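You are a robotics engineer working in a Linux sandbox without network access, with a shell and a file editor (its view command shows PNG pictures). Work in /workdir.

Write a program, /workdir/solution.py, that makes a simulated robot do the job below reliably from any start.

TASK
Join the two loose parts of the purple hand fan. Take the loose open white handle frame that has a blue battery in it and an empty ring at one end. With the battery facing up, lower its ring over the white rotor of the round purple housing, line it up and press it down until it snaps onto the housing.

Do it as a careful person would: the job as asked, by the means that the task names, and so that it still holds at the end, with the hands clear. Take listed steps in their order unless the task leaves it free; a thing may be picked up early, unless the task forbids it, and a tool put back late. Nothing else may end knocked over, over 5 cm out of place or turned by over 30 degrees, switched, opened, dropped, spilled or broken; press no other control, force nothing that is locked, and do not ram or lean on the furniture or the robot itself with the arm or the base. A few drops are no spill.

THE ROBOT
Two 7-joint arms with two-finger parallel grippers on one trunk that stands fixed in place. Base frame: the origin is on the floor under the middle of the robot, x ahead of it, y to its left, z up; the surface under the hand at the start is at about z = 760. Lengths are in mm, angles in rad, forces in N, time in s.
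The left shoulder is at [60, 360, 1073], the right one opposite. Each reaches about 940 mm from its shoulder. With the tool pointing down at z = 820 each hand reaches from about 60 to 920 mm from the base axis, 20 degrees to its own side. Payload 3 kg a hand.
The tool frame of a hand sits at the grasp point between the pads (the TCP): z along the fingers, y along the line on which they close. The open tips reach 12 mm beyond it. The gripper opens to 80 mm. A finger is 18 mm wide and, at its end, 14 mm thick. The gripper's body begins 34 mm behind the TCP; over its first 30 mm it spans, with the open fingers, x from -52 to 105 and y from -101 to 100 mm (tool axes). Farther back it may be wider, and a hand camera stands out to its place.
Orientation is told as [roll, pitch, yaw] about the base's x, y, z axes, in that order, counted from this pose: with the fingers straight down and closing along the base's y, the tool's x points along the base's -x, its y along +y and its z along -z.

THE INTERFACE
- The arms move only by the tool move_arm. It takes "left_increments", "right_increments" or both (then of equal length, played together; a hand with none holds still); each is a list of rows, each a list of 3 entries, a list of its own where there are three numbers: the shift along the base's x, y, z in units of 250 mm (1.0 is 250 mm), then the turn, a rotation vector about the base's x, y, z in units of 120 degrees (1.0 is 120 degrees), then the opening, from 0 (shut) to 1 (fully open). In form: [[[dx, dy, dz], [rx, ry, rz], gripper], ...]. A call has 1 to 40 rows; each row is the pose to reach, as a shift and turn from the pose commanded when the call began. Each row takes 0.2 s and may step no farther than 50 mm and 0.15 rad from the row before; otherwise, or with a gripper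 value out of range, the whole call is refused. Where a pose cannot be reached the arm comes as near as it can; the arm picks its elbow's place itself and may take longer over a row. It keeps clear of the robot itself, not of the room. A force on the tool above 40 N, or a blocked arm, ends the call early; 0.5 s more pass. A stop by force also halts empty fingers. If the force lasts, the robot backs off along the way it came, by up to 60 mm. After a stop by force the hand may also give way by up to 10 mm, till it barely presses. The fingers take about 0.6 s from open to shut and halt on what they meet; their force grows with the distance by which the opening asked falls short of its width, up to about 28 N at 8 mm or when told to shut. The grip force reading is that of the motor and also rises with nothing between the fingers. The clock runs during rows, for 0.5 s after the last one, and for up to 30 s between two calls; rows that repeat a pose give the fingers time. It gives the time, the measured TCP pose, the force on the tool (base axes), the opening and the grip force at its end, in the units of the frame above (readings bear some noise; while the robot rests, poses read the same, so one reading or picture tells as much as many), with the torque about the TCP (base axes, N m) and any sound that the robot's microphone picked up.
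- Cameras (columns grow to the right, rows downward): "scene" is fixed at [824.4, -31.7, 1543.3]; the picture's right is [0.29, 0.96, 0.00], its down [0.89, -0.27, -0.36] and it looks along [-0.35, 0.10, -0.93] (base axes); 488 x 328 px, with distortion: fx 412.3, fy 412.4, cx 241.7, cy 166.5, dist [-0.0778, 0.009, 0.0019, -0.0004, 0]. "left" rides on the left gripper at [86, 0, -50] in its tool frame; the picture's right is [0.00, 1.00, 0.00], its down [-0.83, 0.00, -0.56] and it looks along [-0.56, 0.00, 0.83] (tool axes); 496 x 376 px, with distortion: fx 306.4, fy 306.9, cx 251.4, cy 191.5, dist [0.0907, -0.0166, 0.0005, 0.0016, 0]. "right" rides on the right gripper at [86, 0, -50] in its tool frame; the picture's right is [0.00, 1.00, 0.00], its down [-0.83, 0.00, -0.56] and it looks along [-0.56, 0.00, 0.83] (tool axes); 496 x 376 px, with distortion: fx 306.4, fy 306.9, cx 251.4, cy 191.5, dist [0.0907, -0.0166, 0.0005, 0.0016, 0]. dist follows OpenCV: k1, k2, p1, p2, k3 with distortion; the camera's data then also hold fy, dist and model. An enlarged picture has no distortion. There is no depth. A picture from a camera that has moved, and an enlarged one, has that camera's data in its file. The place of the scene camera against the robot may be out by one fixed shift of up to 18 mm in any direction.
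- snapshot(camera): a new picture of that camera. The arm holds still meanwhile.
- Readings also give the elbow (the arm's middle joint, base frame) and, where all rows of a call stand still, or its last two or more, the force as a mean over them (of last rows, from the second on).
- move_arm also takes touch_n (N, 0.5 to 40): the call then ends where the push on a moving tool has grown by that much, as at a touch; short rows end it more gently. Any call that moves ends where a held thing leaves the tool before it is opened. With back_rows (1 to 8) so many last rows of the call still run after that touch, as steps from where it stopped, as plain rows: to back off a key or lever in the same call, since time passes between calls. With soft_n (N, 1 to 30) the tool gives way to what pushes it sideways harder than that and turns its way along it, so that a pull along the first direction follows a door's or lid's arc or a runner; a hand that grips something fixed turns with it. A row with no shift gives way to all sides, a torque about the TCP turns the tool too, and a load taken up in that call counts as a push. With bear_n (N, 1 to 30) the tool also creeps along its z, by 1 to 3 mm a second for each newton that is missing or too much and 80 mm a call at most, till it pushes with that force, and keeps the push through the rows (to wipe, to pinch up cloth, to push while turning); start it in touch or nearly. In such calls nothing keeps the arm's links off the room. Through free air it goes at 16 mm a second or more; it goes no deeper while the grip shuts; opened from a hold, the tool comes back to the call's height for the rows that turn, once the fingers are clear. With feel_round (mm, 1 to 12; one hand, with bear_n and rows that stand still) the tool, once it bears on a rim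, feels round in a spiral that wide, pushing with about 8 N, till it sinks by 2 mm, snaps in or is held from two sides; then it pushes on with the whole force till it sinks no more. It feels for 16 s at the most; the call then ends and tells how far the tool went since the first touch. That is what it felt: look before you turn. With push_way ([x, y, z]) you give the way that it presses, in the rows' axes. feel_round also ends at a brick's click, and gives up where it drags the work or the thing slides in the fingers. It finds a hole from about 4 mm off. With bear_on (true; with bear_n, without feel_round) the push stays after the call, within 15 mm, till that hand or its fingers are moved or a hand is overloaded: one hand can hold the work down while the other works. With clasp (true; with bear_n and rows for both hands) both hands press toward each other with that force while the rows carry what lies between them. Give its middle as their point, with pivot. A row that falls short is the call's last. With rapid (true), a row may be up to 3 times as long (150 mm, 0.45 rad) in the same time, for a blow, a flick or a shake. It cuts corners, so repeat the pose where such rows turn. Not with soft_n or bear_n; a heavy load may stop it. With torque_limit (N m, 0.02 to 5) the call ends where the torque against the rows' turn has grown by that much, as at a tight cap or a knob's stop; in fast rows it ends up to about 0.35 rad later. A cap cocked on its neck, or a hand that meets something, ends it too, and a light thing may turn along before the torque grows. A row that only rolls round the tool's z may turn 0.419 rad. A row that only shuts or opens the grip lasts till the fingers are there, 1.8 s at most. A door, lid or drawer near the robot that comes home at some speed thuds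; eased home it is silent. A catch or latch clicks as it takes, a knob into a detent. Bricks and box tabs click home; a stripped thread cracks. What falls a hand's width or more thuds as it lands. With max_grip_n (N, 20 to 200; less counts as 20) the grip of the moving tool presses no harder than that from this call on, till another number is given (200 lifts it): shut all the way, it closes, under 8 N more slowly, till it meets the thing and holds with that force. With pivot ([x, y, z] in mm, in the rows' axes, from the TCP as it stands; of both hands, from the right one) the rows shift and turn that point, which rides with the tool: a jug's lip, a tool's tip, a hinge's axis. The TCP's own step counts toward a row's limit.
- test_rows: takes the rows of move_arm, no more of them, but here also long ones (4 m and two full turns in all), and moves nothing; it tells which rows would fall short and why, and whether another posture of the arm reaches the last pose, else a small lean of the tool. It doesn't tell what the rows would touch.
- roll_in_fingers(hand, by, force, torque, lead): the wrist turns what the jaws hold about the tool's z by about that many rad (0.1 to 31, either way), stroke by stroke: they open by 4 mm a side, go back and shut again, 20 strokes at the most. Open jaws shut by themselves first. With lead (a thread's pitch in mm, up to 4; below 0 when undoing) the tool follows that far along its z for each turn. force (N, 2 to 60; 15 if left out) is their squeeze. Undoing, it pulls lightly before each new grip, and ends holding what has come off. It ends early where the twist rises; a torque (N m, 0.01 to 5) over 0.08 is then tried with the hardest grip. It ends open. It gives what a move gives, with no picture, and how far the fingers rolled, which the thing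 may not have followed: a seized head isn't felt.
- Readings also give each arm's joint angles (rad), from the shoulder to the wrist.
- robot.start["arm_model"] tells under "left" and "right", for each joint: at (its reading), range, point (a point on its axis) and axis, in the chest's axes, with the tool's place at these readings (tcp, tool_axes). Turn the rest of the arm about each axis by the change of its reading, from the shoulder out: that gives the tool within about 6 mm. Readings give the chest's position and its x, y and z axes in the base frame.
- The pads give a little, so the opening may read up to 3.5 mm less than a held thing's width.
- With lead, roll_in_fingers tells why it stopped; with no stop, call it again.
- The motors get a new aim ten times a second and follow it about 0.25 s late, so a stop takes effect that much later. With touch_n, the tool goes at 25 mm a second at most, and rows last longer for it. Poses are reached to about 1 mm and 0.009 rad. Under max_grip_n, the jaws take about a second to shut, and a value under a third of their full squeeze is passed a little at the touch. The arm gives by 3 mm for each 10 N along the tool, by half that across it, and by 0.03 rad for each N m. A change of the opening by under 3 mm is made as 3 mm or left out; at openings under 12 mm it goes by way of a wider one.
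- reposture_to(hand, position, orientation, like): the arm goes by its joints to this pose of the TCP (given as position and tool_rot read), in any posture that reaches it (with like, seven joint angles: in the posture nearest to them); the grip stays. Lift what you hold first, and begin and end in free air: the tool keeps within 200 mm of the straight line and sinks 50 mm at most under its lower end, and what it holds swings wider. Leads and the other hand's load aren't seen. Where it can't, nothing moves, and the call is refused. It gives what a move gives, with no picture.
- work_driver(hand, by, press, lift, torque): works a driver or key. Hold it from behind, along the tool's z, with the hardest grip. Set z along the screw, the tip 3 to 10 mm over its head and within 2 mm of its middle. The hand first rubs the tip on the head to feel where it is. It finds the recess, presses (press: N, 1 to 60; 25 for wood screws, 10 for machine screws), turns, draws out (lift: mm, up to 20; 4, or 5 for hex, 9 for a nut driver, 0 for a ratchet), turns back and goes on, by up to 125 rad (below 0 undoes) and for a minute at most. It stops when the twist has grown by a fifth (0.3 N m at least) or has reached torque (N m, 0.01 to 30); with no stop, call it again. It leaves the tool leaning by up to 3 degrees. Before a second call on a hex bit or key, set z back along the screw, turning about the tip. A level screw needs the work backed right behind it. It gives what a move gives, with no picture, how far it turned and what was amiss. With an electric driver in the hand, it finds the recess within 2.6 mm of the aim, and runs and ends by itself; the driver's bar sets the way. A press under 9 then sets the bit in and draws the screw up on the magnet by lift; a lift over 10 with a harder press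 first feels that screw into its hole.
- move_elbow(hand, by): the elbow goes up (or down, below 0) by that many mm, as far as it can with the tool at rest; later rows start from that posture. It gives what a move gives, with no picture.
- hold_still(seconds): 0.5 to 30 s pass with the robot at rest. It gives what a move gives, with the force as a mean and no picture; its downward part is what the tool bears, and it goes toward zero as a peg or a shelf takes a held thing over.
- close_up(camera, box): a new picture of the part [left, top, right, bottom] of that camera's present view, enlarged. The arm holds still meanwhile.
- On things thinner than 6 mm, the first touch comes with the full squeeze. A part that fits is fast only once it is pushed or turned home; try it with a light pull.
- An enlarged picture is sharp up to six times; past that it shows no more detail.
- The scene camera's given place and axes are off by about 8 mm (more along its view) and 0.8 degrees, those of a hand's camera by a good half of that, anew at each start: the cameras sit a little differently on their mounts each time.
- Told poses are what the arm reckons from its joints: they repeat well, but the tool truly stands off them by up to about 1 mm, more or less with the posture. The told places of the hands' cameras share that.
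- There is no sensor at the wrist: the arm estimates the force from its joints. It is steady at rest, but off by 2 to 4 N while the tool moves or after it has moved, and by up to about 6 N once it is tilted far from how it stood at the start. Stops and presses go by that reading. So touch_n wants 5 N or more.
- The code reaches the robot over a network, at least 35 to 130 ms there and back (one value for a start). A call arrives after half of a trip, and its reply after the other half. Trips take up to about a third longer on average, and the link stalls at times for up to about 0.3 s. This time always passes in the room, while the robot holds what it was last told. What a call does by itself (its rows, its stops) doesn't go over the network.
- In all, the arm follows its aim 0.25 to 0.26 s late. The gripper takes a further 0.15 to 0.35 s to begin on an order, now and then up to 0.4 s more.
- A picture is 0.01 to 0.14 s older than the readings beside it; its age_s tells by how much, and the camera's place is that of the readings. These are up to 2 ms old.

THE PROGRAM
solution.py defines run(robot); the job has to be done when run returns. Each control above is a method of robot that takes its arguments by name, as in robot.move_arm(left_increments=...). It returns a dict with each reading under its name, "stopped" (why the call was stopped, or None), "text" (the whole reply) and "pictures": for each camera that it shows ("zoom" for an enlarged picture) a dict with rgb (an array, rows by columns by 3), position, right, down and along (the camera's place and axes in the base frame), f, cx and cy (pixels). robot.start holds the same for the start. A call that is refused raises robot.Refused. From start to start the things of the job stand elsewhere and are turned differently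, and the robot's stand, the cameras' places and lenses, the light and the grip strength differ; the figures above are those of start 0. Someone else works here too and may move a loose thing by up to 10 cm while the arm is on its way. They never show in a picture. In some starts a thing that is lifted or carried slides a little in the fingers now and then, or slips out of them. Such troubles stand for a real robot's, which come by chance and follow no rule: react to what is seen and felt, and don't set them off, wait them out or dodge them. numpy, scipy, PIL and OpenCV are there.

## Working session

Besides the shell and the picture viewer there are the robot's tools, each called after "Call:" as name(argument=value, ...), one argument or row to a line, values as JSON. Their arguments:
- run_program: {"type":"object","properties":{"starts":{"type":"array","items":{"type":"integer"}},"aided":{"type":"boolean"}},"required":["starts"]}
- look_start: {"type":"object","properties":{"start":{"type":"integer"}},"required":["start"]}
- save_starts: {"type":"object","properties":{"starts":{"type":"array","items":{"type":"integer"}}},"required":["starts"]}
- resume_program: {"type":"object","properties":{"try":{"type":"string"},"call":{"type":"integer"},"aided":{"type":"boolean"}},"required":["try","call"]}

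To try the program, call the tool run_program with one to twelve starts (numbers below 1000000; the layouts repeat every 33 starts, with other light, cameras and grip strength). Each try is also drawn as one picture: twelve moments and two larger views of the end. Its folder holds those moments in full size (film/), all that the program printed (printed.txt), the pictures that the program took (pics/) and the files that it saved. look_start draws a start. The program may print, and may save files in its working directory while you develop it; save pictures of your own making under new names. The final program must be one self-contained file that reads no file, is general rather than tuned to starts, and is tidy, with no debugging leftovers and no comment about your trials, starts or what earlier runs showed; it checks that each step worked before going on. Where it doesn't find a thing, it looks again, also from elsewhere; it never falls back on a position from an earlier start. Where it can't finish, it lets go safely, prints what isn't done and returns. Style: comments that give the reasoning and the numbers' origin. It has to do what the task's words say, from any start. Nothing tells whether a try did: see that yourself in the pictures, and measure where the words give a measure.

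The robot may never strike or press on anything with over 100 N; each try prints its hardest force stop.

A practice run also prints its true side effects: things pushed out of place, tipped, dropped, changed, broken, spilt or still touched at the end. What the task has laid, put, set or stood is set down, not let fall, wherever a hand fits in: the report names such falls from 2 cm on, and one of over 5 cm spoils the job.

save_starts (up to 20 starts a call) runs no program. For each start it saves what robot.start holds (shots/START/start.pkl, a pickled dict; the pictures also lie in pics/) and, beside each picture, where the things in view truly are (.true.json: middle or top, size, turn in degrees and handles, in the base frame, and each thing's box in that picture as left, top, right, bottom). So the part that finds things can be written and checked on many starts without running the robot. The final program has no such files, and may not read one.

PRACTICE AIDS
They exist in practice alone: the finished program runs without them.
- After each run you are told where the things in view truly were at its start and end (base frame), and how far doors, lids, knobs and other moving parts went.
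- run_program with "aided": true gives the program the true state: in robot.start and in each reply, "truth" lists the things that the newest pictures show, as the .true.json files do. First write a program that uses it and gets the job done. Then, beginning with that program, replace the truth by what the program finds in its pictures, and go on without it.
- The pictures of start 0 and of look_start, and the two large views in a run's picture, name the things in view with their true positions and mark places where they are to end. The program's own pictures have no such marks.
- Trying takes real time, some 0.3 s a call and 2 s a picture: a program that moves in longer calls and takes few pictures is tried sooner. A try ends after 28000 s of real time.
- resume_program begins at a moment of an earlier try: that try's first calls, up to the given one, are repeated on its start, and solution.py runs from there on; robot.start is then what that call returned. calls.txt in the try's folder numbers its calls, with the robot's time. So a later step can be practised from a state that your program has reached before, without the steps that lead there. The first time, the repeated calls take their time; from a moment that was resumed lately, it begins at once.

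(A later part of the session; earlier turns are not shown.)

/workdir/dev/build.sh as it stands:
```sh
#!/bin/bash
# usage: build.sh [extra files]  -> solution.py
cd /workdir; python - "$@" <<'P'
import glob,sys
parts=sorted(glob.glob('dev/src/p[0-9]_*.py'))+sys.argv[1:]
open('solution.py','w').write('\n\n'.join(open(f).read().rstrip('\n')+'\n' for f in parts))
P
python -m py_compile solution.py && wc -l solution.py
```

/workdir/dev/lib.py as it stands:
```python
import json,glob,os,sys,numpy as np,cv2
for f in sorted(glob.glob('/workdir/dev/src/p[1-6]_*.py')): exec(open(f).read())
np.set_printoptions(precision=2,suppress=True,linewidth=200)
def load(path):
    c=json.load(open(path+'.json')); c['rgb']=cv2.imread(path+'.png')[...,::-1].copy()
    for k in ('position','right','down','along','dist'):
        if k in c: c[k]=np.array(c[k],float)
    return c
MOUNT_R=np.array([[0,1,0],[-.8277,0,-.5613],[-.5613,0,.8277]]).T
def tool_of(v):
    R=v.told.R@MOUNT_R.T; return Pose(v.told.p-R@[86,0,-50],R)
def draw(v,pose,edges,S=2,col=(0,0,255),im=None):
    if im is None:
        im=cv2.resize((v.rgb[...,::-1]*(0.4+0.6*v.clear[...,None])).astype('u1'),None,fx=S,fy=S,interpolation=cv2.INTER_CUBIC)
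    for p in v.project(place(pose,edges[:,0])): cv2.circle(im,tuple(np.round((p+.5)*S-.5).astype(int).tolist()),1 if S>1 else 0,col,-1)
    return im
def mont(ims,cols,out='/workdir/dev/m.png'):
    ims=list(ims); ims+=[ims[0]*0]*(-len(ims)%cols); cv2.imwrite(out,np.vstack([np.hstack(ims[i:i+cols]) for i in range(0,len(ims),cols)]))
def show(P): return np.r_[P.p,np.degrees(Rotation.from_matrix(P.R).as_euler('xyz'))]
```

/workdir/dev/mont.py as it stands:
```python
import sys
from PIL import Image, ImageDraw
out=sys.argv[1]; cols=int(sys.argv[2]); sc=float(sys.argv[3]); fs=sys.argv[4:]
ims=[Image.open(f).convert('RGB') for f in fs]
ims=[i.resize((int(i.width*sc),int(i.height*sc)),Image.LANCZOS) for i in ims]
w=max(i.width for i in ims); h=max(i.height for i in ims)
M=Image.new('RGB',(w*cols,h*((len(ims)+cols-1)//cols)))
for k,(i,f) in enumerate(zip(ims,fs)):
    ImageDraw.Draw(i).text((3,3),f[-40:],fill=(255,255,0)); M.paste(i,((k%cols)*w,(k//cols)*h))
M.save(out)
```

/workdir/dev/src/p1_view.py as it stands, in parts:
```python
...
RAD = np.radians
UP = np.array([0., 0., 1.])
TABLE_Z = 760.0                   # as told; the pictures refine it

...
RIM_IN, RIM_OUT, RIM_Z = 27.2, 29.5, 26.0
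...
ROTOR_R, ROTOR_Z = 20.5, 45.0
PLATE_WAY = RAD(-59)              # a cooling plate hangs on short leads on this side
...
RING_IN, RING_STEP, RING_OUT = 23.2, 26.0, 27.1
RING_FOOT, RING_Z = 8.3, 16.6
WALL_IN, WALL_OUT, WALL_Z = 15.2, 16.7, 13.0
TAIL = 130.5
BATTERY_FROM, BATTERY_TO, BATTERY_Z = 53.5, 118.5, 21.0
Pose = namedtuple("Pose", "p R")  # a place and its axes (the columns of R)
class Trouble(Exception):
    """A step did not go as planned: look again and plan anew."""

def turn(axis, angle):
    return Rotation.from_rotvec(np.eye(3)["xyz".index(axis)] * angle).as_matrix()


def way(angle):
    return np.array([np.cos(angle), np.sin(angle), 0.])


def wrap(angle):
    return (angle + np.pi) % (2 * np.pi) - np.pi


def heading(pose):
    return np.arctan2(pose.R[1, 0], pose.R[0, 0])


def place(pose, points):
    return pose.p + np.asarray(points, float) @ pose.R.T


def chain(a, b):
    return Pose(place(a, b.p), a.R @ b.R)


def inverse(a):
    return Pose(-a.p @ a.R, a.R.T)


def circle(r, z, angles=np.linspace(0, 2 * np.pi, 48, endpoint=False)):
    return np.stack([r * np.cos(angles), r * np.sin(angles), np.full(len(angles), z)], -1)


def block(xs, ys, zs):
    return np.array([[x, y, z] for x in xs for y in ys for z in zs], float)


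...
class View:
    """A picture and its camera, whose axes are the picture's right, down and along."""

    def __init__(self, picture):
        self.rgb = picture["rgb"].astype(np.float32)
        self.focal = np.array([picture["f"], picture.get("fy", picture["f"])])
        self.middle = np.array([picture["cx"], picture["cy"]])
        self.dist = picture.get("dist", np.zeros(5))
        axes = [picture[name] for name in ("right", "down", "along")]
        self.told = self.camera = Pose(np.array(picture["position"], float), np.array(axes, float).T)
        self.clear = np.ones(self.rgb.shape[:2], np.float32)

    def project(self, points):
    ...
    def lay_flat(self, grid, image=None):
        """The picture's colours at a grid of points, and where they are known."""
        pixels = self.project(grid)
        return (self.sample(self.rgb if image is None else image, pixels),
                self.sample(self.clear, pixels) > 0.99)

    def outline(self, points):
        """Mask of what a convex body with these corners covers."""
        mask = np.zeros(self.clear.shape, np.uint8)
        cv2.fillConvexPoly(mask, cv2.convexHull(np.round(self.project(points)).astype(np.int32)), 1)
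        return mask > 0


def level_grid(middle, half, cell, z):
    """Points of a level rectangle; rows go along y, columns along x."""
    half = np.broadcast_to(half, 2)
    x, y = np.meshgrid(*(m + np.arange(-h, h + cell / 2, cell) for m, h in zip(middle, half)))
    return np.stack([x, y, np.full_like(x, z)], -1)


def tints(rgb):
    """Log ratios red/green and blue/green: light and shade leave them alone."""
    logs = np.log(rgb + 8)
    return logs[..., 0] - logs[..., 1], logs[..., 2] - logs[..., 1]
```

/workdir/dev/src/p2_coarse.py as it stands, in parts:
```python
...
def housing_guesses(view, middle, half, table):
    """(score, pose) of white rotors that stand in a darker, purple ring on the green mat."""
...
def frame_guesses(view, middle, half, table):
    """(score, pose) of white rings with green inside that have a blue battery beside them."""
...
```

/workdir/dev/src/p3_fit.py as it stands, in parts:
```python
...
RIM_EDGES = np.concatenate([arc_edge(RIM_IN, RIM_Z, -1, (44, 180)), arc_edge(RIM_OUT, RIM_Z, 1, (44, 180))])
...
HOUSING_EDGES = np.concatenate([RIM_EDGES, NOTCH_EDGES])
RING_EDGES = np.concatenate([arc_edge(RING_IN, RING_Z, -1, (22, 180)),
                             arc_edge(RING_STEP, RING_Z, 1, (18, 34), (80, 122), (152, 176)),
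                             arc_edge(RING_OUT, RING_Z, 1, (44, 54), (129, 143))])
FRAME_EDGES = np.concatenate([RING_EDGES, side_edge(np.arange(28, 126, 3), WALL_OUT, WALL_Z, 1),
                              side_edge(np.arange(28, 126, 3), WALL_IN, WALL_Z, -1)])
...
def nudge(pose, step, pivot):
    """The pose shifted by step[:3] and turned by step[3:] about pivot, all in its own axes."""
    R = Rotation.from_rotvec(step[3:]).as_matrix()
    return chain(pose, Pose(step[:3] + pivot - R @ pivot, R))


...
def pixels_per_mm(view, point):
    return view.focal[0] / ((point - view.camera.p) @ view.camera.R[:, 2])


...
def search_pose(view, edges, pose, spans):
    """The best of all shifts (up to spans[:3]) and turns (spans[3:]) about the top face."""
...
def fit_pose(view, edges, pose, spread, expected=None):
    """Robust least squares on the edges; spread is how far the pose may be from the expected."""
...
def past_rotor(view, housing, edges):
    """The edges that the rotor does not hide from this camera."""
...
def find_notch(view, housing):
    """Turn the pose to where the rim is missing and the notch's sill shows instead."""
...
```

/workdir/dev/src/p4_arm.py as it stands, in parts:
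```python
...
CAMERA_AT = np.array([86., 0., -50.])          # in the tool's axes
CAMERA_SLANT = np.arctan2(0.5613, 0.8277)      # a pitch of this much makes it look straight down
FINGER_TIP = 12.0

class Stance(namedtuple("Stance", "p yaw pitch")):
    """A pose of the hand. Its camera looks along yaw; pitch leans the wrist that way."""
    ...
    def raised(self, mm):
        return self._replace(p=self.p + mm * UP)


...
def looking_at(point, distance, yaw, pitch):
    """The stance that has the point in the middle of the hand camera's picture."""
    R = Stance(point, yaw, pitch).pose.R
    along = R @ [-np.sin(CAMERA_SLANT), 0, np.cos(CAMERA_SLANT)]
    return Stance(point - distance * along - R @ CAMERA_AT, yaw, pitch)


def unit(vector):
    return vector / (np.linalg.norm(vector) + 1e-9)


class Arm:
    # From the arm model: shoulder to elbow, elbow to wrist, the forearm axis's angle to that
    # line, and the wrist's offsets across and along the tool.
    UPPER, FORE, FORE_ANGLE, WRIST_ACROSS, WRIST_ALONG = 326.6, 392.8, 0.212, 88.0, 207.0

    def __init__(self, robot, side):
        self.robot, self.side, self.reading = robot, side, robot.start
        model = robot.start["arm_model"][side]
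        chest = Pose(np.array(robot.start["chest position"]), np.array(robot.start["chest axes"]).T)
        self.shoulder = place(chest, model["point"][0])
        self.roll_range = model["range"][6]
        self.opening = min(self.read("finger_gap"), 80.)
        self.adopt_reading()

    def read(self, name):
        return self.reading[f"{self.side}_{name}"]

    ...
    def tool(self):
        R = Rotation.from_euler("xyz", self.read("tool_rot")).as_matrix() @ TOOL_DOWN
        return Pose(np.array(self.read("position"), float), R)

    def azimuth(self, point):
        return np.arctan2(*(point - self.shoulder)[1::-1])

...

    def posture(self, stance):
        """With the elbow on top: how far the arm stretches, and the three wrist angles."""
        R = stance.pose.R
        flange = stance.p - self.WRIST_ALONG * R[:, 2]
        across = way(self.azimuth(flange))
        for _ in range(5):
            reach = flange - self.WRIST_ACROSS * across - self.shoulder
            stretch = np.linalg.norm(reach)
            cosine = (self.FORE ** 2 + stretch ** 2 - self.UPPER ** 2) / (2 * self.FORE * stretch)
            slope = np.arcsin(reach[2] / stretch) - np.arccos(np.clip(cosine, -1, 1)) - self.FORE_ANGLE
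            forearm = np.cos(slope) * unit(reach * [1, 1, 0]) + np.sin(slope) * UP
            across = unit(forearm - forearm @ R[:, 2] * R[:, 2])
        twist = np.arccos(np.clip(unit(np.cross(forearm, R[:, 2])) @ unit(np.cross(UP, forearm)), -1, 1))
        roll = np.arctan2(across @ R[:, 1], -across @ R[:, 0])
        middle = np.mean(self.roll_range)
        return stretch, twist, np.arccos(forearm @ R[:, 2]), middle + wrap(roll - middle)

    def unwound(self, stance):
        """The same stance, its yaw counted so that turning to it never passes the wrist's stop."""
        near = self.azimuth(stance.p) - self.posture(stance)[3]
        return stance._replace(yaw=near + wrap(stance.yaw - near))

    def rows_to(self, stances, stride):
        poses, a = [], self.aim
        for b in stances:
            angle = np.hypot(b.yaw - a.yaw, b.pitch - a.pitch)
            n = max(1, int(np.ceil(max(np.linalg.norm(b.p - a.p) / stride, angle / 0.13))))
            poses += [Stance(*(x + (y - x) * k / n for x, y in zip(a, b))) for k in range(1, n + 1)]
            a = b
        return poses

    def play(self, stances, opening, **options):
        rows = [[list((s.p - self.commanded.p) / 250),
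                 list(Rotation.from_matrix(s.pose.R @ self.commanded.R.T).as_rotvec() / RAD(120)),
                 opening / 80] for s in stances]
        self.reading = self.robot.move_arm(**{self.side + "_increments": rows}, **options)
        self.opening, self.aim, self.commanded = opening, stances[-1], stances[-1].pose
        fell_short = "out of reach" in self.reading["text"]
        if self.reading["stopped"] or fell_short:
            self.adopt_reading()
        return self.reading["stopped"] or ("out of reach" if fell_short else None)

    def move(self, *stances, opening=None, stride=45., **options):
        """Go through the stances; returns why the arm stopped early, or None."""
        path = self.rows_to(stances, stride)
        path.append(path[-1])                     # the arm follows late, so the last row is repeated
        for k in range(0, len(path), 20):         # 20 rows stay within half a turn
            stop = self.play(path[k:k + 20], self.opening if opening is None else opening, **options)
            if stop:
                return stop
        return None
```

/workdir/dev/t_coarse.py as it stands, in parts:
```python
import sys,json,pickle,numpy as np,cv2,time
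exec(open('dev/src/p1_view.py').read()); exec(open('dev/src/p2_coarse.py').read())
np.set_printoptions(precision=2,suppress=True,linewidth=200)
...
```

Call:
run_program(
  starts=[9],
  aided=true,
)

```text
start 9: the program ran to its end; ended at 83 s after 41 calls; force stops 0; side effects: none; picture: runs/016_start9/film.png
truly, at the start (base frame, mm): motor housing middle [752.0, -226.0, 773.0], turned -175.0 degrees; small screw middle [479.0, -450.0, 761.0], turned 16.0 degrees; screw tray middle [634.0, -443.0, 773.0], turned -129.0 degrees; battery cell middle [733.0, 3.0, 772.0], turned -135.0 degrees; small screw middle [486.0, -473.0, 761.0], turned 36.0 degrees; small screw middle [494.0, -477.0, 761.0], turned -109.0 degrees; small screw middle [490.0, -479.0, 761.0], turned -123.0 degrees; small screw middle [495.0, -487.0, 761.0], turned 71.0 degrees; small screw middle [517.0, -492.0, 761.0], turned -94.0 degrees; small screw middle [509.0, -493.0, 761.0], turned -67.0 degrees; small screw middle [488.0, -488.0, 761.0], turned 50.0 degrees; small screw middle [502.0, -494.0, 761.0], turned 142.0 degrees; small screw middle [482.0, -486.0, 761.0], turned -118.0 degrees; small screw middle [470.0, -480.0, 761.0], turned -159.0 degrees; small screw middle [491.0, -494.0, 761.0], turned -23.0 degrees; small screw middle [503.0, -499.0, 761.0], turned -6.0 degrees
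truly, at the end (base frame, mm): motor housing middle [752.0, -226.0, 773.0], turned -175.0 degrees; rear shell middle [879.0, -185.0, 793.0], turned -115.0 degrees; fan rotor middle [752.0, -226.0, 793.0], turned to 0.0 degrees (shut 0.0, open 360.0); fan rotor middle [924.0, -206.0, 796.0], turned to -0.0 degrees (shut 0.0, open 360.0); handle frame middle [879.0, -185.0, 781.0], turned -115.0 degrees; motor lead middle [742.0, -187.0, 775.0]; cooling plate middle [790.0, -200.0, 762.0], turned 119.0 degrees; round hanging loop middle [800.0, -147.0, 769.0], turned -115.0 degrees; hand fan middle [927.0, -207.0, 776.0], turned -115.0 degrees; motor plug middle [724.0, -172.0, 763.0], turned 172.0 degrees; cooling plate middle [913.0, -170.0, 762.0], turned -153.0 degrees; screw tray middle [709.0, -396.0, 773.0], turned -131.0 degrees; rear shell middle [942.0, -447.0, 779.0], turned -135.0 degrees; square hanging loop middle [593.0, -262.0, 761.0], turned 159.0 degrees; handle frame middle [757.0, -22.0, 771.0], turned -135.0 degrees; battery cell middle [733.0, 3.0, 772.0], turned -135.0 degrees
truly, parts that move: fan rotor turns from 0 (shut) to 360 (open) degrees: 0 at the start, 0 to 0 on the way, 0 at the end; fan button slides from 0 (shut) to 1 (open) mm: -0 at the start, -0 to -0 on the way, -0 at the end; fan rotor turns from 0 (shut) to 360 (open) degrees: 0 at the start, 0 to 0 on the way, 0 at the end; fan rotor turns from 0 (shut) to 360 (open) degrees: -0 at the start, -0 to -0 on the way, -0 at the end
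830. -280.  900.] -1.4 0 model [686.92   0.     1.13   1.5 ] j [-2.54 -1.18  2.16  1.03  0.92  1.32  1.18] err 0.5 0.003 None 51.7
[ 830. -280.  900.] -1.9 0 model [686.92   0.     1.13   2.  ] j [-2.52 -1.21  2.1   1.03  0.97  1.34  1.66] err 0.5 0.004 None 53.3
[ 830. -280.  900.] -2.1 0 model [686.92   0.     1.13   2.2 ] j [-2.51 -1.22  2.08  1.02  0.99  1.35  1.86] err 0.3 0.006 None 54.5
[ 830. -280.  900.] -2.3 0 model [686.92   0.     1.13  -3.88] j [-2.51 -1.23  2.06  1.02  1.01  1.37  2.05] err 0.4 0.003 None 55.8
[ 830. -280.  900.] -2.5 0 model [686.92   0.     1.13  -3.68] j [-2.44 -1.54  1.53  1.    1.57  1.62  2.07] err 0.6 0.126 out of reach 56.8
[ 830. -280.  900.] 0.1 0 model [686.92   0.     1.13   0.  ] j [-2.44 -1.48  1.62  1.    1.47  1.57 -0.4 ] err 0.3 0.005 None 62.3
[ 830. -280.  900.] 2.1 0 model [686.92   0.     1.13  -2.  ] j [-2.45 -1.46  1.66  0.99  1.43  1.56 -2.4 ] err 0.4 0.002 None 66.3
[ 830. -280.  900.] 3.6 0 model [686.92   0.     1.13  -3.5 ] j [-2.8  -0.98  2.74  1.05  0.36  1.18 -3.64] err 0.4 0.007 None 70.3
[ 830. -280.  900.] 3.8 0 model [686.92   0.     1.13  -3.7 ] j [-2.85 -0.96  2.84  1.06  0.27  1.16 -3.64] err 1.0 0.164 out of reach 71.1
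[ 830. -280.  900.] 4.0 0 model [686.92   0.     1.13  -3.9 ] j [-2.85 -0.95  2.83  1.07  0.26  1.15 -3.65] err 2.5 0.356 out of reach 71.9
[ 830. -280.  900.] 4.2 0 model [686.92   0.     1.13   2.18] j [-2.85 -0.96  2.83  1.06  0.26  1.16 -3.65] err 3.7 0.548 out of reach 72.7
[ 787.11 -284.39 1070.35] 3.24 0.6 model [554.93   0.     0.36  -3.14] j [-2.35 -0.44  2.4   1.82  0.6   0.43 -3.53] err 0.5 0.005 None 74.7
[ 798.1  -250.99 1070.35] 2.4 0.6 model [617.51   0.65   0.87  -1.81] j [-2.02 -0.86  1.94  1.57  0.42  0.8  -2.4 ] err 0.7 0.009 None 76.9
[ 825.57 -237.11 1070.35] 1.67 0.6 model [724.83   0.59   1.72  -1.41] j [-2.55 -1.22  2.    0.51  0.43  1.67 -1.63] err 2.9 0.021 None 79.0
[ 856.68 -246.13 1070.35] 0.9 0.6 model [838.79   0.4    2.06  -0.76] j [-2.62 -1.23  2.06  0.39  0.39  1.72 -1.6 ] err 34.5 0.784 out of reach 79.9
[ 872.88 -275.54 1070.35] 0.1 0.6 model [887.74   0.     2.2    0.  ] j [-2.61 -1.23  2.06  0.41  0.39  1.72 -1.59] err 62.3 1.578 out of reach 80.7
[ 834.49 -322.88 1070.35] -1.47 0.6 model [724.83   0.59   1.72   1.41] j [-2.6  -1.22  2.05  0.43  0.39  1.71 -1.59] err 83.6 3.139 out of reach 81.6
[ 830. -280.  950.] 0.1 0 model [691.21   0.     1.23   0.  ] j [-2.59 -1.22  2.06  0.44  0.4   1.71 -1.58] err 124.7 1.638 out of reach 82.5
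```

```bash
cd /workdir; head -24 runs/016_start9/printed.txt
```

```text
[-3.64774, 2.07694] [-3.64774, 2.07694]
[ 600. -200.  900.] 0.29 0 model [476.38   0.     0.68   0.  ] j [ 0.13  0.29  0.16  2.17 -0.07  0.69  0.04] err 0.6 0.003 None 4.0
[ 600. -200.  900.] -1.21 0 model [476.38   0.     0.68   1.5 ] j [ 0.34  0.29 -0.05  2.17  0.03  0.69  1.48] err 0.4 0.002 None 7.2
[ 600. -200.  900.] -1.71 0 model [476.38   0.     0.68   2.  ] j [ 0.4   0.29 -0.12  2.17  0.06  0.69  1.96] err 0.6 0.004 None 8.8
[ 600. -200.  900.] -1.91 0 model [476.38   0.     0.68   2.2 ] j [ 0.67  0.31 -0.39  2.16  0.18  0.7   2.08] err 0.7 0.004 None 9.9
[ 600. -200.  900.] -2.11 0 model [476.38   0.     0.68  -3.88] j [ 1.13  0.43 -0.85  2.15  0.48  0.75  2.07] err 0.5 0.006 None 11.1
[ 600. -200.  900.] -2.31 0 model [476.38   0.     0.68  -3.68] j [ 1.39  0.66 -1.15  2.12  0.8   0.9   2.07] err 0.8 0.003 None 12.3
[ 600. -200.  900.] 0.29 0 model [476.38   0.     0.68   0.  ] j [ 0.99  0.38 -0.7   2.16  0.36  0.72 -0.24] err 0.3 0.005 None 17.9
[ 600. -200.  900.] 2.29 0 model [476.38   0.     0.68  -2.  ] j [ 0.66  0.31 -0.38  2.16  0.17  0.7  -2.12] err 0.1 0.003 None 21.9
[ 600. -200.  900.] 3.79 0 model [476.38   0.     0.68  -3.5 ] j [ 0.44  0.29 -0.16  2.17  0.08  0.68 -3.55] err 0.8 0.005 None 25.0
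[ 600. -200.  900.] 3.99 0 model [476.38   0.     0.68  -3.7 ] j [ 0.1   0.29  0.19  2.17 -0.09  0.69 -3.64] err 0.4 0.005 None 26.2
[ 600. -200.  900.] 4.19 0 model [476.38   0.     0.68  -3.9 ] j [-0.42  0.38  0.72  2.16 -0.38  0.72 -3.64] err 0.8 0.006 None 27.4
[ 600. -200.  900.] 4.39 0 model [476.38   0.     0.68   2.18] j [-0.73  0.57  1.06  2.13 -0.69  0.83 -3.63] err 0.4 0.005 None 28.6
[ 558.65 -212.19 1070.35] 3.43 0.6 model [351.87   0.     0.21  -3.14] j [-2.02  0.39  2.24  2.54 -0.81  0.33 -2.55] err 0.2 0.006 None 31.2
[ 563.32 -177.34 1070.35] 2.59 0.6 model [427.81   0.76   0.75  -1.62] j [-2.    0.19  2.48  2.33 -0.89  0.83 -1.54] err 0.4 0.002 None 33.4
[ 587.78 -158.65 1070.35] 1.86 0.6 model [536.78   0.6    1.3   -1.08] j [-1.93 -0.17  2.43  1.94 -0.5   1.24 -1.16] err 0.7 0.006 None 35.4
[ 620.01 -161.81 1070.35] 1.09 0.6 model [641.04   0.34   1.76  -0.6 ] j [-2.08 -0.59  2.34  1.43 -0.01  1.7  -0.83] err 0.7 0.002 None 37.4
[ 641.34 -187.74 1070.35] 0.29 0.6 model [685.25   0.     2.     0.  ] j [-2.38 -0.8   2.31  1.07  0.42  2.06 -0.26] err 0.9 0.004 None 39.5
[ 612.29 -241.33 1070.35] -1.28 0.6 model [536.78   0.6    1.3    1.08] j [-2.02 -0.35  1.92  1.9   0.87  1.49  0.92] err 1.0 0.004 None 43.0
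[ 600. -200.  950.] 0.29 0 model [482.53   0.     0.8    0.  ] j [-1.85 -0.37  2.1   2.13  0.43  0.85 -0.29] err 1.0 0.003 None 46.4
[ 830. -280.  900.] 0.1 0 model [686.92   0.     1.13   0.  ] j [-2.62 -1.09  2.36  1.04  0.71  1.25 -0.27] err 0.6 0.004 None 48.5
[ 830. -280.  900.] -1.4 0 model [686.92   0.     1.13   1.5 ] j [-2.54 -1.18  2.16  1.03  0.92  1.32  1.18] err 0.5 0.003 None 51.7
[ 830. -280.  900.] -1.9 0 model [686.92   0.     1.13   2.  ] j [-2.52 -1.21  2.1   1.03  0.97  1.34  1.66] err 0.5 0.004 None 53.3
[ 830. -280.  900.] -2.1 0 model [686.92   0.     1.13   2.2 ] j [-2.51 -1.22  2.08  1.02  0.99  1.35  1.86] err 0.3 0.006 None 54.5
```

```bash
cd /workdir
ls runs/016_start9/film; python dev/mont.py dev/m2.png 3 1.0 shots/20/pics/000_{left,right,scene}.png shots/32/pics/000_{left,right,scene}.png shots/13/pics/000_{left,right,scene}.png
```

```text
00_0s.png
01_7s.png
02_18s.png
03_25s.png
04_31s.png
05_37s.png
06_48s.png
07_54s.png
08_62s.png
09_70s.png
10_82s.png
11_83s.png
```

View /workdir/runs/016_start9/film.png

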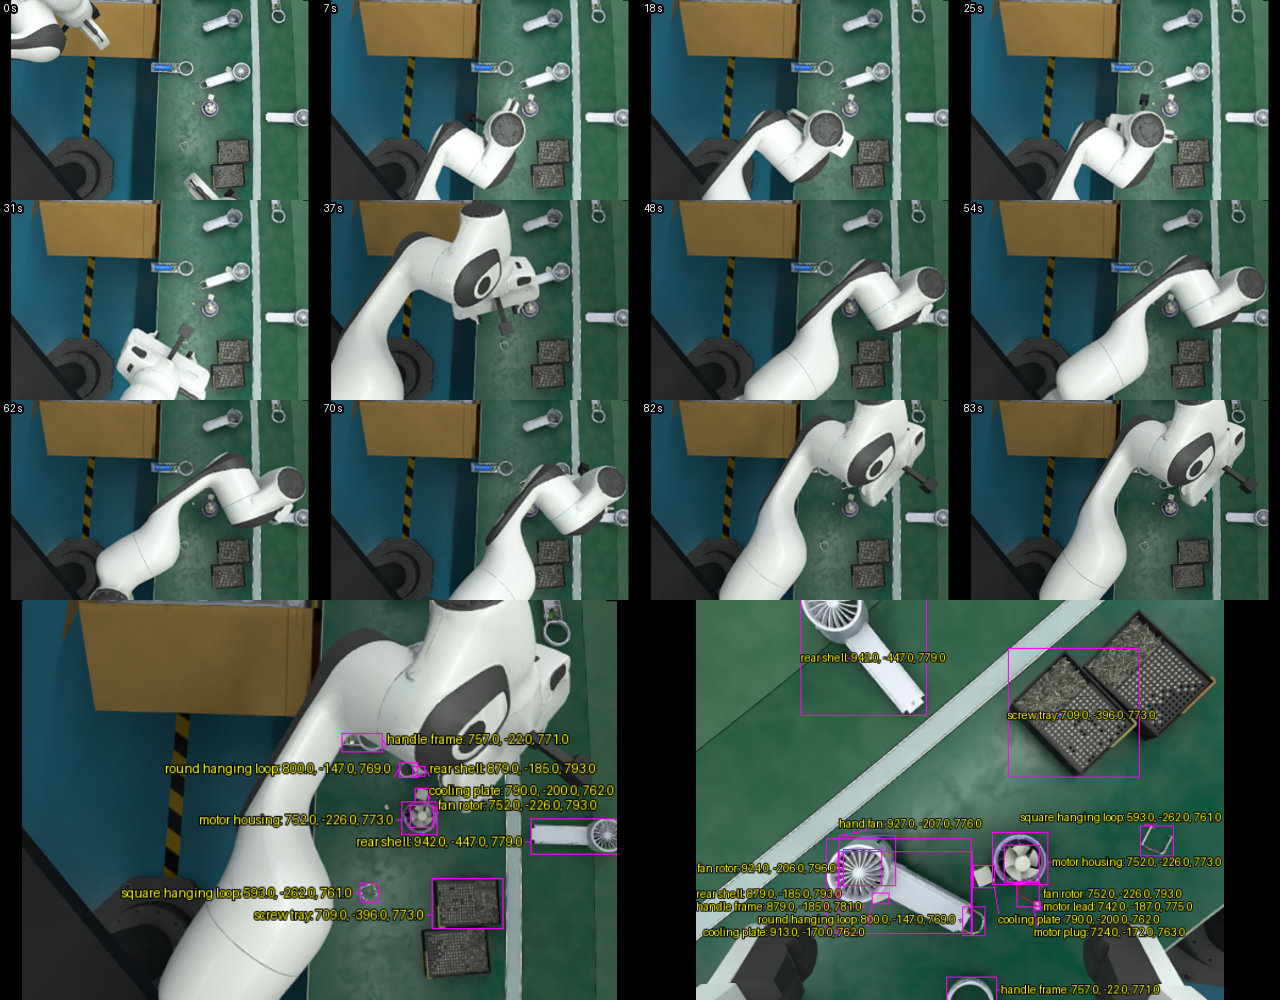

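View /workdir/dev/m2.png

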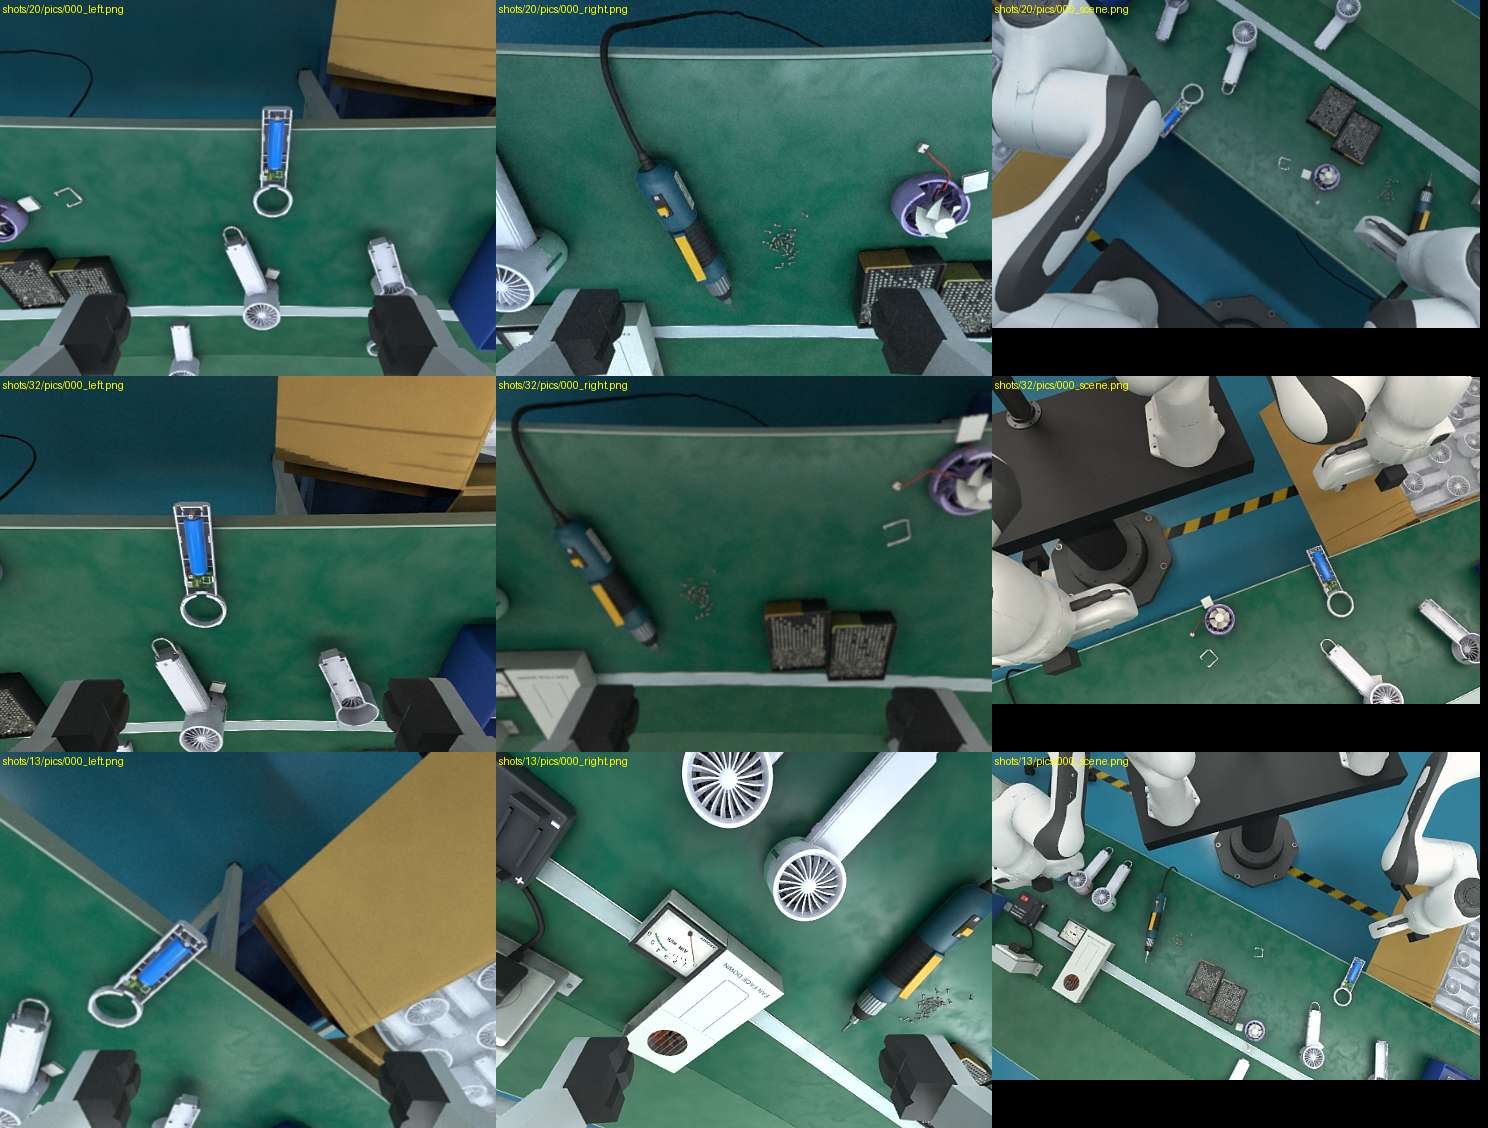

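```bash
cd /workdir; python - <<'E'
s=open('dev/src/p1_view.py').read()
s=s.replace('''    def __init__(self, picture):
        self.rgb''','''    def __init__(self, picture, side=None):
        self.side = side
        self.rgb''')
s=s.replace('''        return mask > 0

''','''        return mask > 0

    def hide_fingers(self, tool, gap):
        for side in (1, -1):
            finger = block([-14, 12], side * (gap / 2 + np.array([-2, 34])), [-34, 15])
            self.clear[self.outline(place(tool, finger))] = 0

    def hide_frame(self, frame):
        def disc(r, heights):
            return self.outline(place(frame, np.concatenate([circle(r, z) for z in heights])))
        hole = disc(RING_IN - 0.5, [RING_FOOT]) & disc(RING_IN - 0.5, [RING_Z])
        self.clear[disc(RING_OUT + 0.6, [RING_FOOT, RING_Z]) & ~hole] = 0
        self.clear[self.outline(place(frame, block([20, TAIL], [-18, 18], [0, WALL_Z])))] = 0

''',1)
s=s.replace('''def place(pose, points):''','''def pitch_of(pose):
    return np.arcsin(-pose.R[2, 0])


def place(pose, points):''')
open('dev/src/p1_view.py','w').write(s)
s=open('dev/src/p3_fit.py').read()
s+='''

def fit_housing(view, guess, shift, notch_known):
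    """The standing housing, up to shift from the guess; None if it is not there."""
    level = (shift, shift, shift, 0.003, 0.003)
    rim = past_rotor(view, guess, RIM_EDGES)
    pose = search_pose(view, rim, guess, (shift + 2, shift + 2, shift, 0, 0, 0))
    if not notch_known:
        pose, evidence = find_notch(view, fit_pose(view, rim, pose, (*level, 1e-4)).pose)
        if evidence < 0.04:
            return None
        guess = Pose(guess.p, pose.R)
    fit = fit_pose(view, past_rotor(view, pose, HOUSING_EDGES), pose, (*level, 0.05), guess)
    return fit if fit.share > 0.6 and fit.count > 50 else None


def fit_frame(view, guess, shift, tilt, edges=FRAME_EDGES):
    """The frame, up to shift and tilt from the guess; None if it is not there."""
    pose = search_pose(view, edges, guess, (shift + 2, shift + 2, shift, 0, tilt, RAD(3)))
    fit = fit_pose(view, edges, pose, (shift, shift, shift, 0.003 + tilt / 2, 0.003 + tilt, 0.05), guess)
    return fit if fit.share > 0.5 and fit.count > 80 else None


def fit_held_frame(view, guess):
    """The ring in front of the camera. The jaws let it slide and tip, but not roll or swing."""
    spread = (5, 3, 5, 0.01, 0.1, 0.01)
    fit = fit_pose(view, RING_EDGES, guess, spread)
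    for spans in ((4, 3, 4, 0, RAD(3), 0), (12, 1, 24, 0, RAD(21), 0)):
        if fit.share < 0.75:
            other = fit_pose(view, RING_EDGES, search_pose(view, RING_EDGES, guess, spans), spread)
            fit = max(fit, other, key=lambda f: f.share * f.count)
    return fit if fit.share > 0.5 and fit.count > 80 else None


class Mounts:
    """How the hand cameras truly sit and how high the table is, from all sightings so far.

    A part that stands still must come out at one place from every side. That is linear in the
    cameras' small shifts and turns, the table's height and the places of the parts.
    """

    def __init__(self):
        self.offsets = {"left": np.zeros(6), "right": np.zeros(6)}
        self.table = TABLE_Z
        self.sightings = []

    def correct(self, view):
        view.camera = nudge(view.told, self.offsets[view.side], np.zeros(3))
        return view

    def knows(self, side):
        return any(seen[0][0] == side for seen in self.sightings)

    def learn(self, views, poses, height):
        """Take in one part's poses as fitted in several views; height is that of its top face."""
        self.sightings.append([(view.side, view.told, place(inverse(view.camera), pose.p + height * UP), height)
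                               for view, pose in zip(views, poses)])
        n = 13 + 2 * len(self.sightings)
        # Told errors of a hand camera: about 4.5 mm and 0.45 degrees in all.
        rows = [np.eye(13, n) / np.r_[[3.] * 3, [0.005] * 3, [3.] * 3, [0.005] * 3, 2.][:, None]]
        values = [np.zeros(13)]
        for k, seen in enumerate(self.sightings):
            for side, told, point, top in seen:
                row = np.zeros((3, n))
                at = 6 * (side == "right")
                row[:, at:at + 6] = np.hstack([-np.eye(3), np.cross(np.eye(3), point)])
                row[:, [13 + 2 * k, 14 + 2 * k, 12]] = told.R.T
                # Distance comes from apparent size and is less sure than direction.
                distance = np.linalg.norm(point)
                ray = np.outer(point, point) / distance ** 2
                weight = (np.eye(3) - ray) / 0.4 + ray / (0.3 + 0.004 * distance)
                rows.append(weight @ row)
                values.append(weight @ (point + (told.p - (TABLE_Z + top) * UP) @ told.R))
        rows, values = np.vstack(rows), np.concatenate(values)
        solution = np.linalg.lstsq(rows, values, rcond=None)[0]
        if np.abs(rows @ solution - values)[-3 * len(views):].max() > 5:
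            self.sightings.pop()
            raise Trouble("a part moved between two pictures")
        self.offsets = {"left": solution[:6], "right": solution[6:12]}
        self.table = TABLE_Z + solution[12]
        yaws = np.array([heading(chain(chain(self.correct_told(view), inverse(view.camera)), pose))
                         for view, pose in zip(views, poses)])
        return Pose(np.r_[solution[-2:], self.table], turn("z", np.angle(np.exp(1j * yaws).sum())))

    def correct_told(self, view):
        return nudge(view.told, self.offsets[view.side], np.zeros(3))
'''
open('dev/src/p3_fit.py','w').write(s)

s=open('dev/src/p4_arm.py').read()
a=s.index("    def posture(self"); b=s.index("    def rows_to")
s=s[:a]+'''    def posture(self, stance):
        """With the elbow on top: the distance from shoulder to wrist, and the seven joints."""
        R = stance.pose.R
        flange = stance.p - self.WRIST_ALONG * R[:, 2]
        across = way(self.azimuth(flange))
        for _ in range(5):
            reach = flange - self.WRIST_ACROSS * across - self.shoulder
            stretch = np.linalg.norm(reach)
            rise = np.arcsin(reach[2] / stretch)
            slope = rise - corner(self.FORE, stretch, self.UPPER) - self.FORE_ANGLE
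            forearm = np.cos(slope) * unit(reach * [1, 1, 0]) + np.sin(slope) * UP
            across = unit(forearm - forearm @ R[:, 2] * R[:, 2])
        upper = np.pi / 2 - rise - corner(self.UPPER, stretch, self.FORE) - self.UPPER_ANGLE
        elbow_axis, wrist_axis = np.cross(UP, forearm), np.cross(forearm, R[:, 2])
        twist = np.arctan2(np.cross(elbow_axis, wrist_axis) @ forearm, elbow_axis @ wrist_axis)
        middle = np.mean(self.roll_range)
        roll = middle + wrap(np.arctan2(across @ R[:, 1], -across @ R[:, 0]) - middle)
        return stretch, [np.arctan2(reach[1], reach[0]), upper, 0., np.pi / 2 - slope - upper,
                         twist, np.arccos(forearm @ R[:, 2]), roll]

    def strain(self, stance):
        """0 for an easy pose, more for an awkward one, infinite out of reach."""
        stretch, joints = self.posture(stance)
        # Each hand keeps to its side of the parked other one; a straight wrist turns wildly.
        if (stretch > self.LONGEST or stance.p[1] * np.sign(self.shoulder[1]) < -210
                or joints[5] < 0.3 or abs(joints[4]) > 1.4):
            return np.inf
        # Near the last joint's stop the elbow has to swing aside.
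        at_stop = max(self.roll_range[0] + 0.1 - joints[6], joints[6] - self.roll_range[1] + 0.1, 0)
        return max(stretch - 695, 0) / 6 + 8 * at_stop + 10 * max(0.1 - joints[1], 0)

    def unwound(self, stance):
        """The same stance, its yaw counted so that turning to it never passes the wrist's stop."""
        near = self.azimuth(stance.p) - self.posture(stance)[1][6]
        return stance._replace(yaw=near + wrap(stance.yaw - near))

    def within_reach(self, stance):
        excess = self.posture(stance)[0] - self.LONGEST
        return stance._replace(p=stance.p - max(excess, 0) * way(self.azimuth(stance.p)))

    def travel(self, goal, height, **options):
        """Up to the height, across, and down to the goal."""
        goal = self.unwound(goal)
        start, end = (s.raised(max(height - s.p[2], 0)) for s in (self.aim, goal))
        via = [end]
        if abs(end.yaw - start.yaw) > 1:
            # A wide turn is made with the hand upright, which keeps the wrist bent.
            via = [between(start, end, k)._replace(pitch=0.) for k in (0.25, 0.75)] + via
        across = [self.within_reach(s) for s in path_through([start] + via, 40)]
        stop = self.move(start, *across, goal, **options)
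        if stop:
            raise Trouble(f"the {self.side} arm stopped on its way: {stop}")
        if abs(self.read("joint angles")[2]) > 0.6 and self.strain(goal) < 0.5:
            self.reading = self.robot.move_elbow(hand=self.side, by=150)

'''+s[s.index("    def play"):]
s=s.replace("path = self.rows_to(stances, stride)","path = path_through((self.aim, *stances), stride)")
s=s.replace('''class Arm:
    # From the arm model: shoulder to elbow, elbow to wrist, the forearm axis's angle to that
    # line, and the wrist's offsets across and along the tool.
    UPPER, FORE, FORE_ANGLE, WRIST_ACROSS, WRIST_ALONG = 326.6, 392.8, 0.212, 88.0, 207.0
''','''def corner(a, b, opposite):
    """The angle between two sides of a triangle."""
    return np.arccos(np.clip((a * a + b * b - opposite * opposite) / (2 * a * b), -1, 1))


def between(a, b, share):
    return Stance(*(x + (y - x) * share for x, y in zip(a, b)))


def path_through(stances, stride):
    """Steps short enough for one row each, without the first stance."""
    path = []
    for a, b in zip(stances, stances[1:]):
        steps = max(np.linalg.norm(b.p - a.p) / stride, np.hypot(b.yaw - a.yaw, b.pitch - a.pitch) / 0.13)
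        n = int(np.ceil(steps - 1e-6))
        path += [between(a, b, k / n) for k in range(1, n + 1)]
    return path or [stances[-1]]


class Arm:
    # From the arm model: shoulder to elbow and elbow to wrist, the angles of the links' axes to
    # these lines, and the wrist's offsets across and along the tool.
    UPPER, FORE, UPPER_ANGLE, FORE_ANGLE = 326.6, 392.8, 0.255, 0.212
    WRIST_ACROSS, WRIST_ALONG = 88.0, 207.0
    LONGEST = 713.0                            # a little short of the straight arm
''')
open('dev/src/p4_arm.py','w').write(s)
E
cat > dev/src/p5_map.py <<'E'
# ------------------------------------------------------------------ what stands on the table

STEREO_CELL = 1.5


def stereo_points(views, table):
    """Points of the things in the first view, from views taken side by side and looking down.

    The pictures are laid flat on the table; whatever stands above it then appears shifted from
    one to the next, by more the higher it is. Only outlines and patterns give points.
    """
    eye = views[0].camera.p
    grid = level_grid(eye, 300, STEREO_CELL, table)
    size = grid.shape[1::-1]
    flats = [view.lay_flat(grid) for view in views]
    detail = [cv2.GaussianBlur(rgb, (0, 0), 0.7) - cv2.GaussianBlur(rgb, (0, 0), 3) for rgb, _ in flats]
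    usable = [ndimage.binary_erosion(known, iterations=5).astype(np.float32) for _, known in flats]
    # Even steps in that shift, from the floor to about 130 mm over the table.
    shifts = np.arange(-0.68, 0.5, 0.0125)
    costs = []
    for shift in shifts:
        height = (eye[2] - table) * shift / (1 + shift)
        total, count = 0, 1e-3
        for view, image, ok in zip(views[1:], detail[1:], usable[1:]):
            other = view.camera.p
            near, far = (1 - height / (e[2] - table) for e in (eye, other))
            origin = other + (eye + (grid[0, 0] - eye) * near - other) / far
            offset = (origin - grid[0, 0]) / STEREO_CELL
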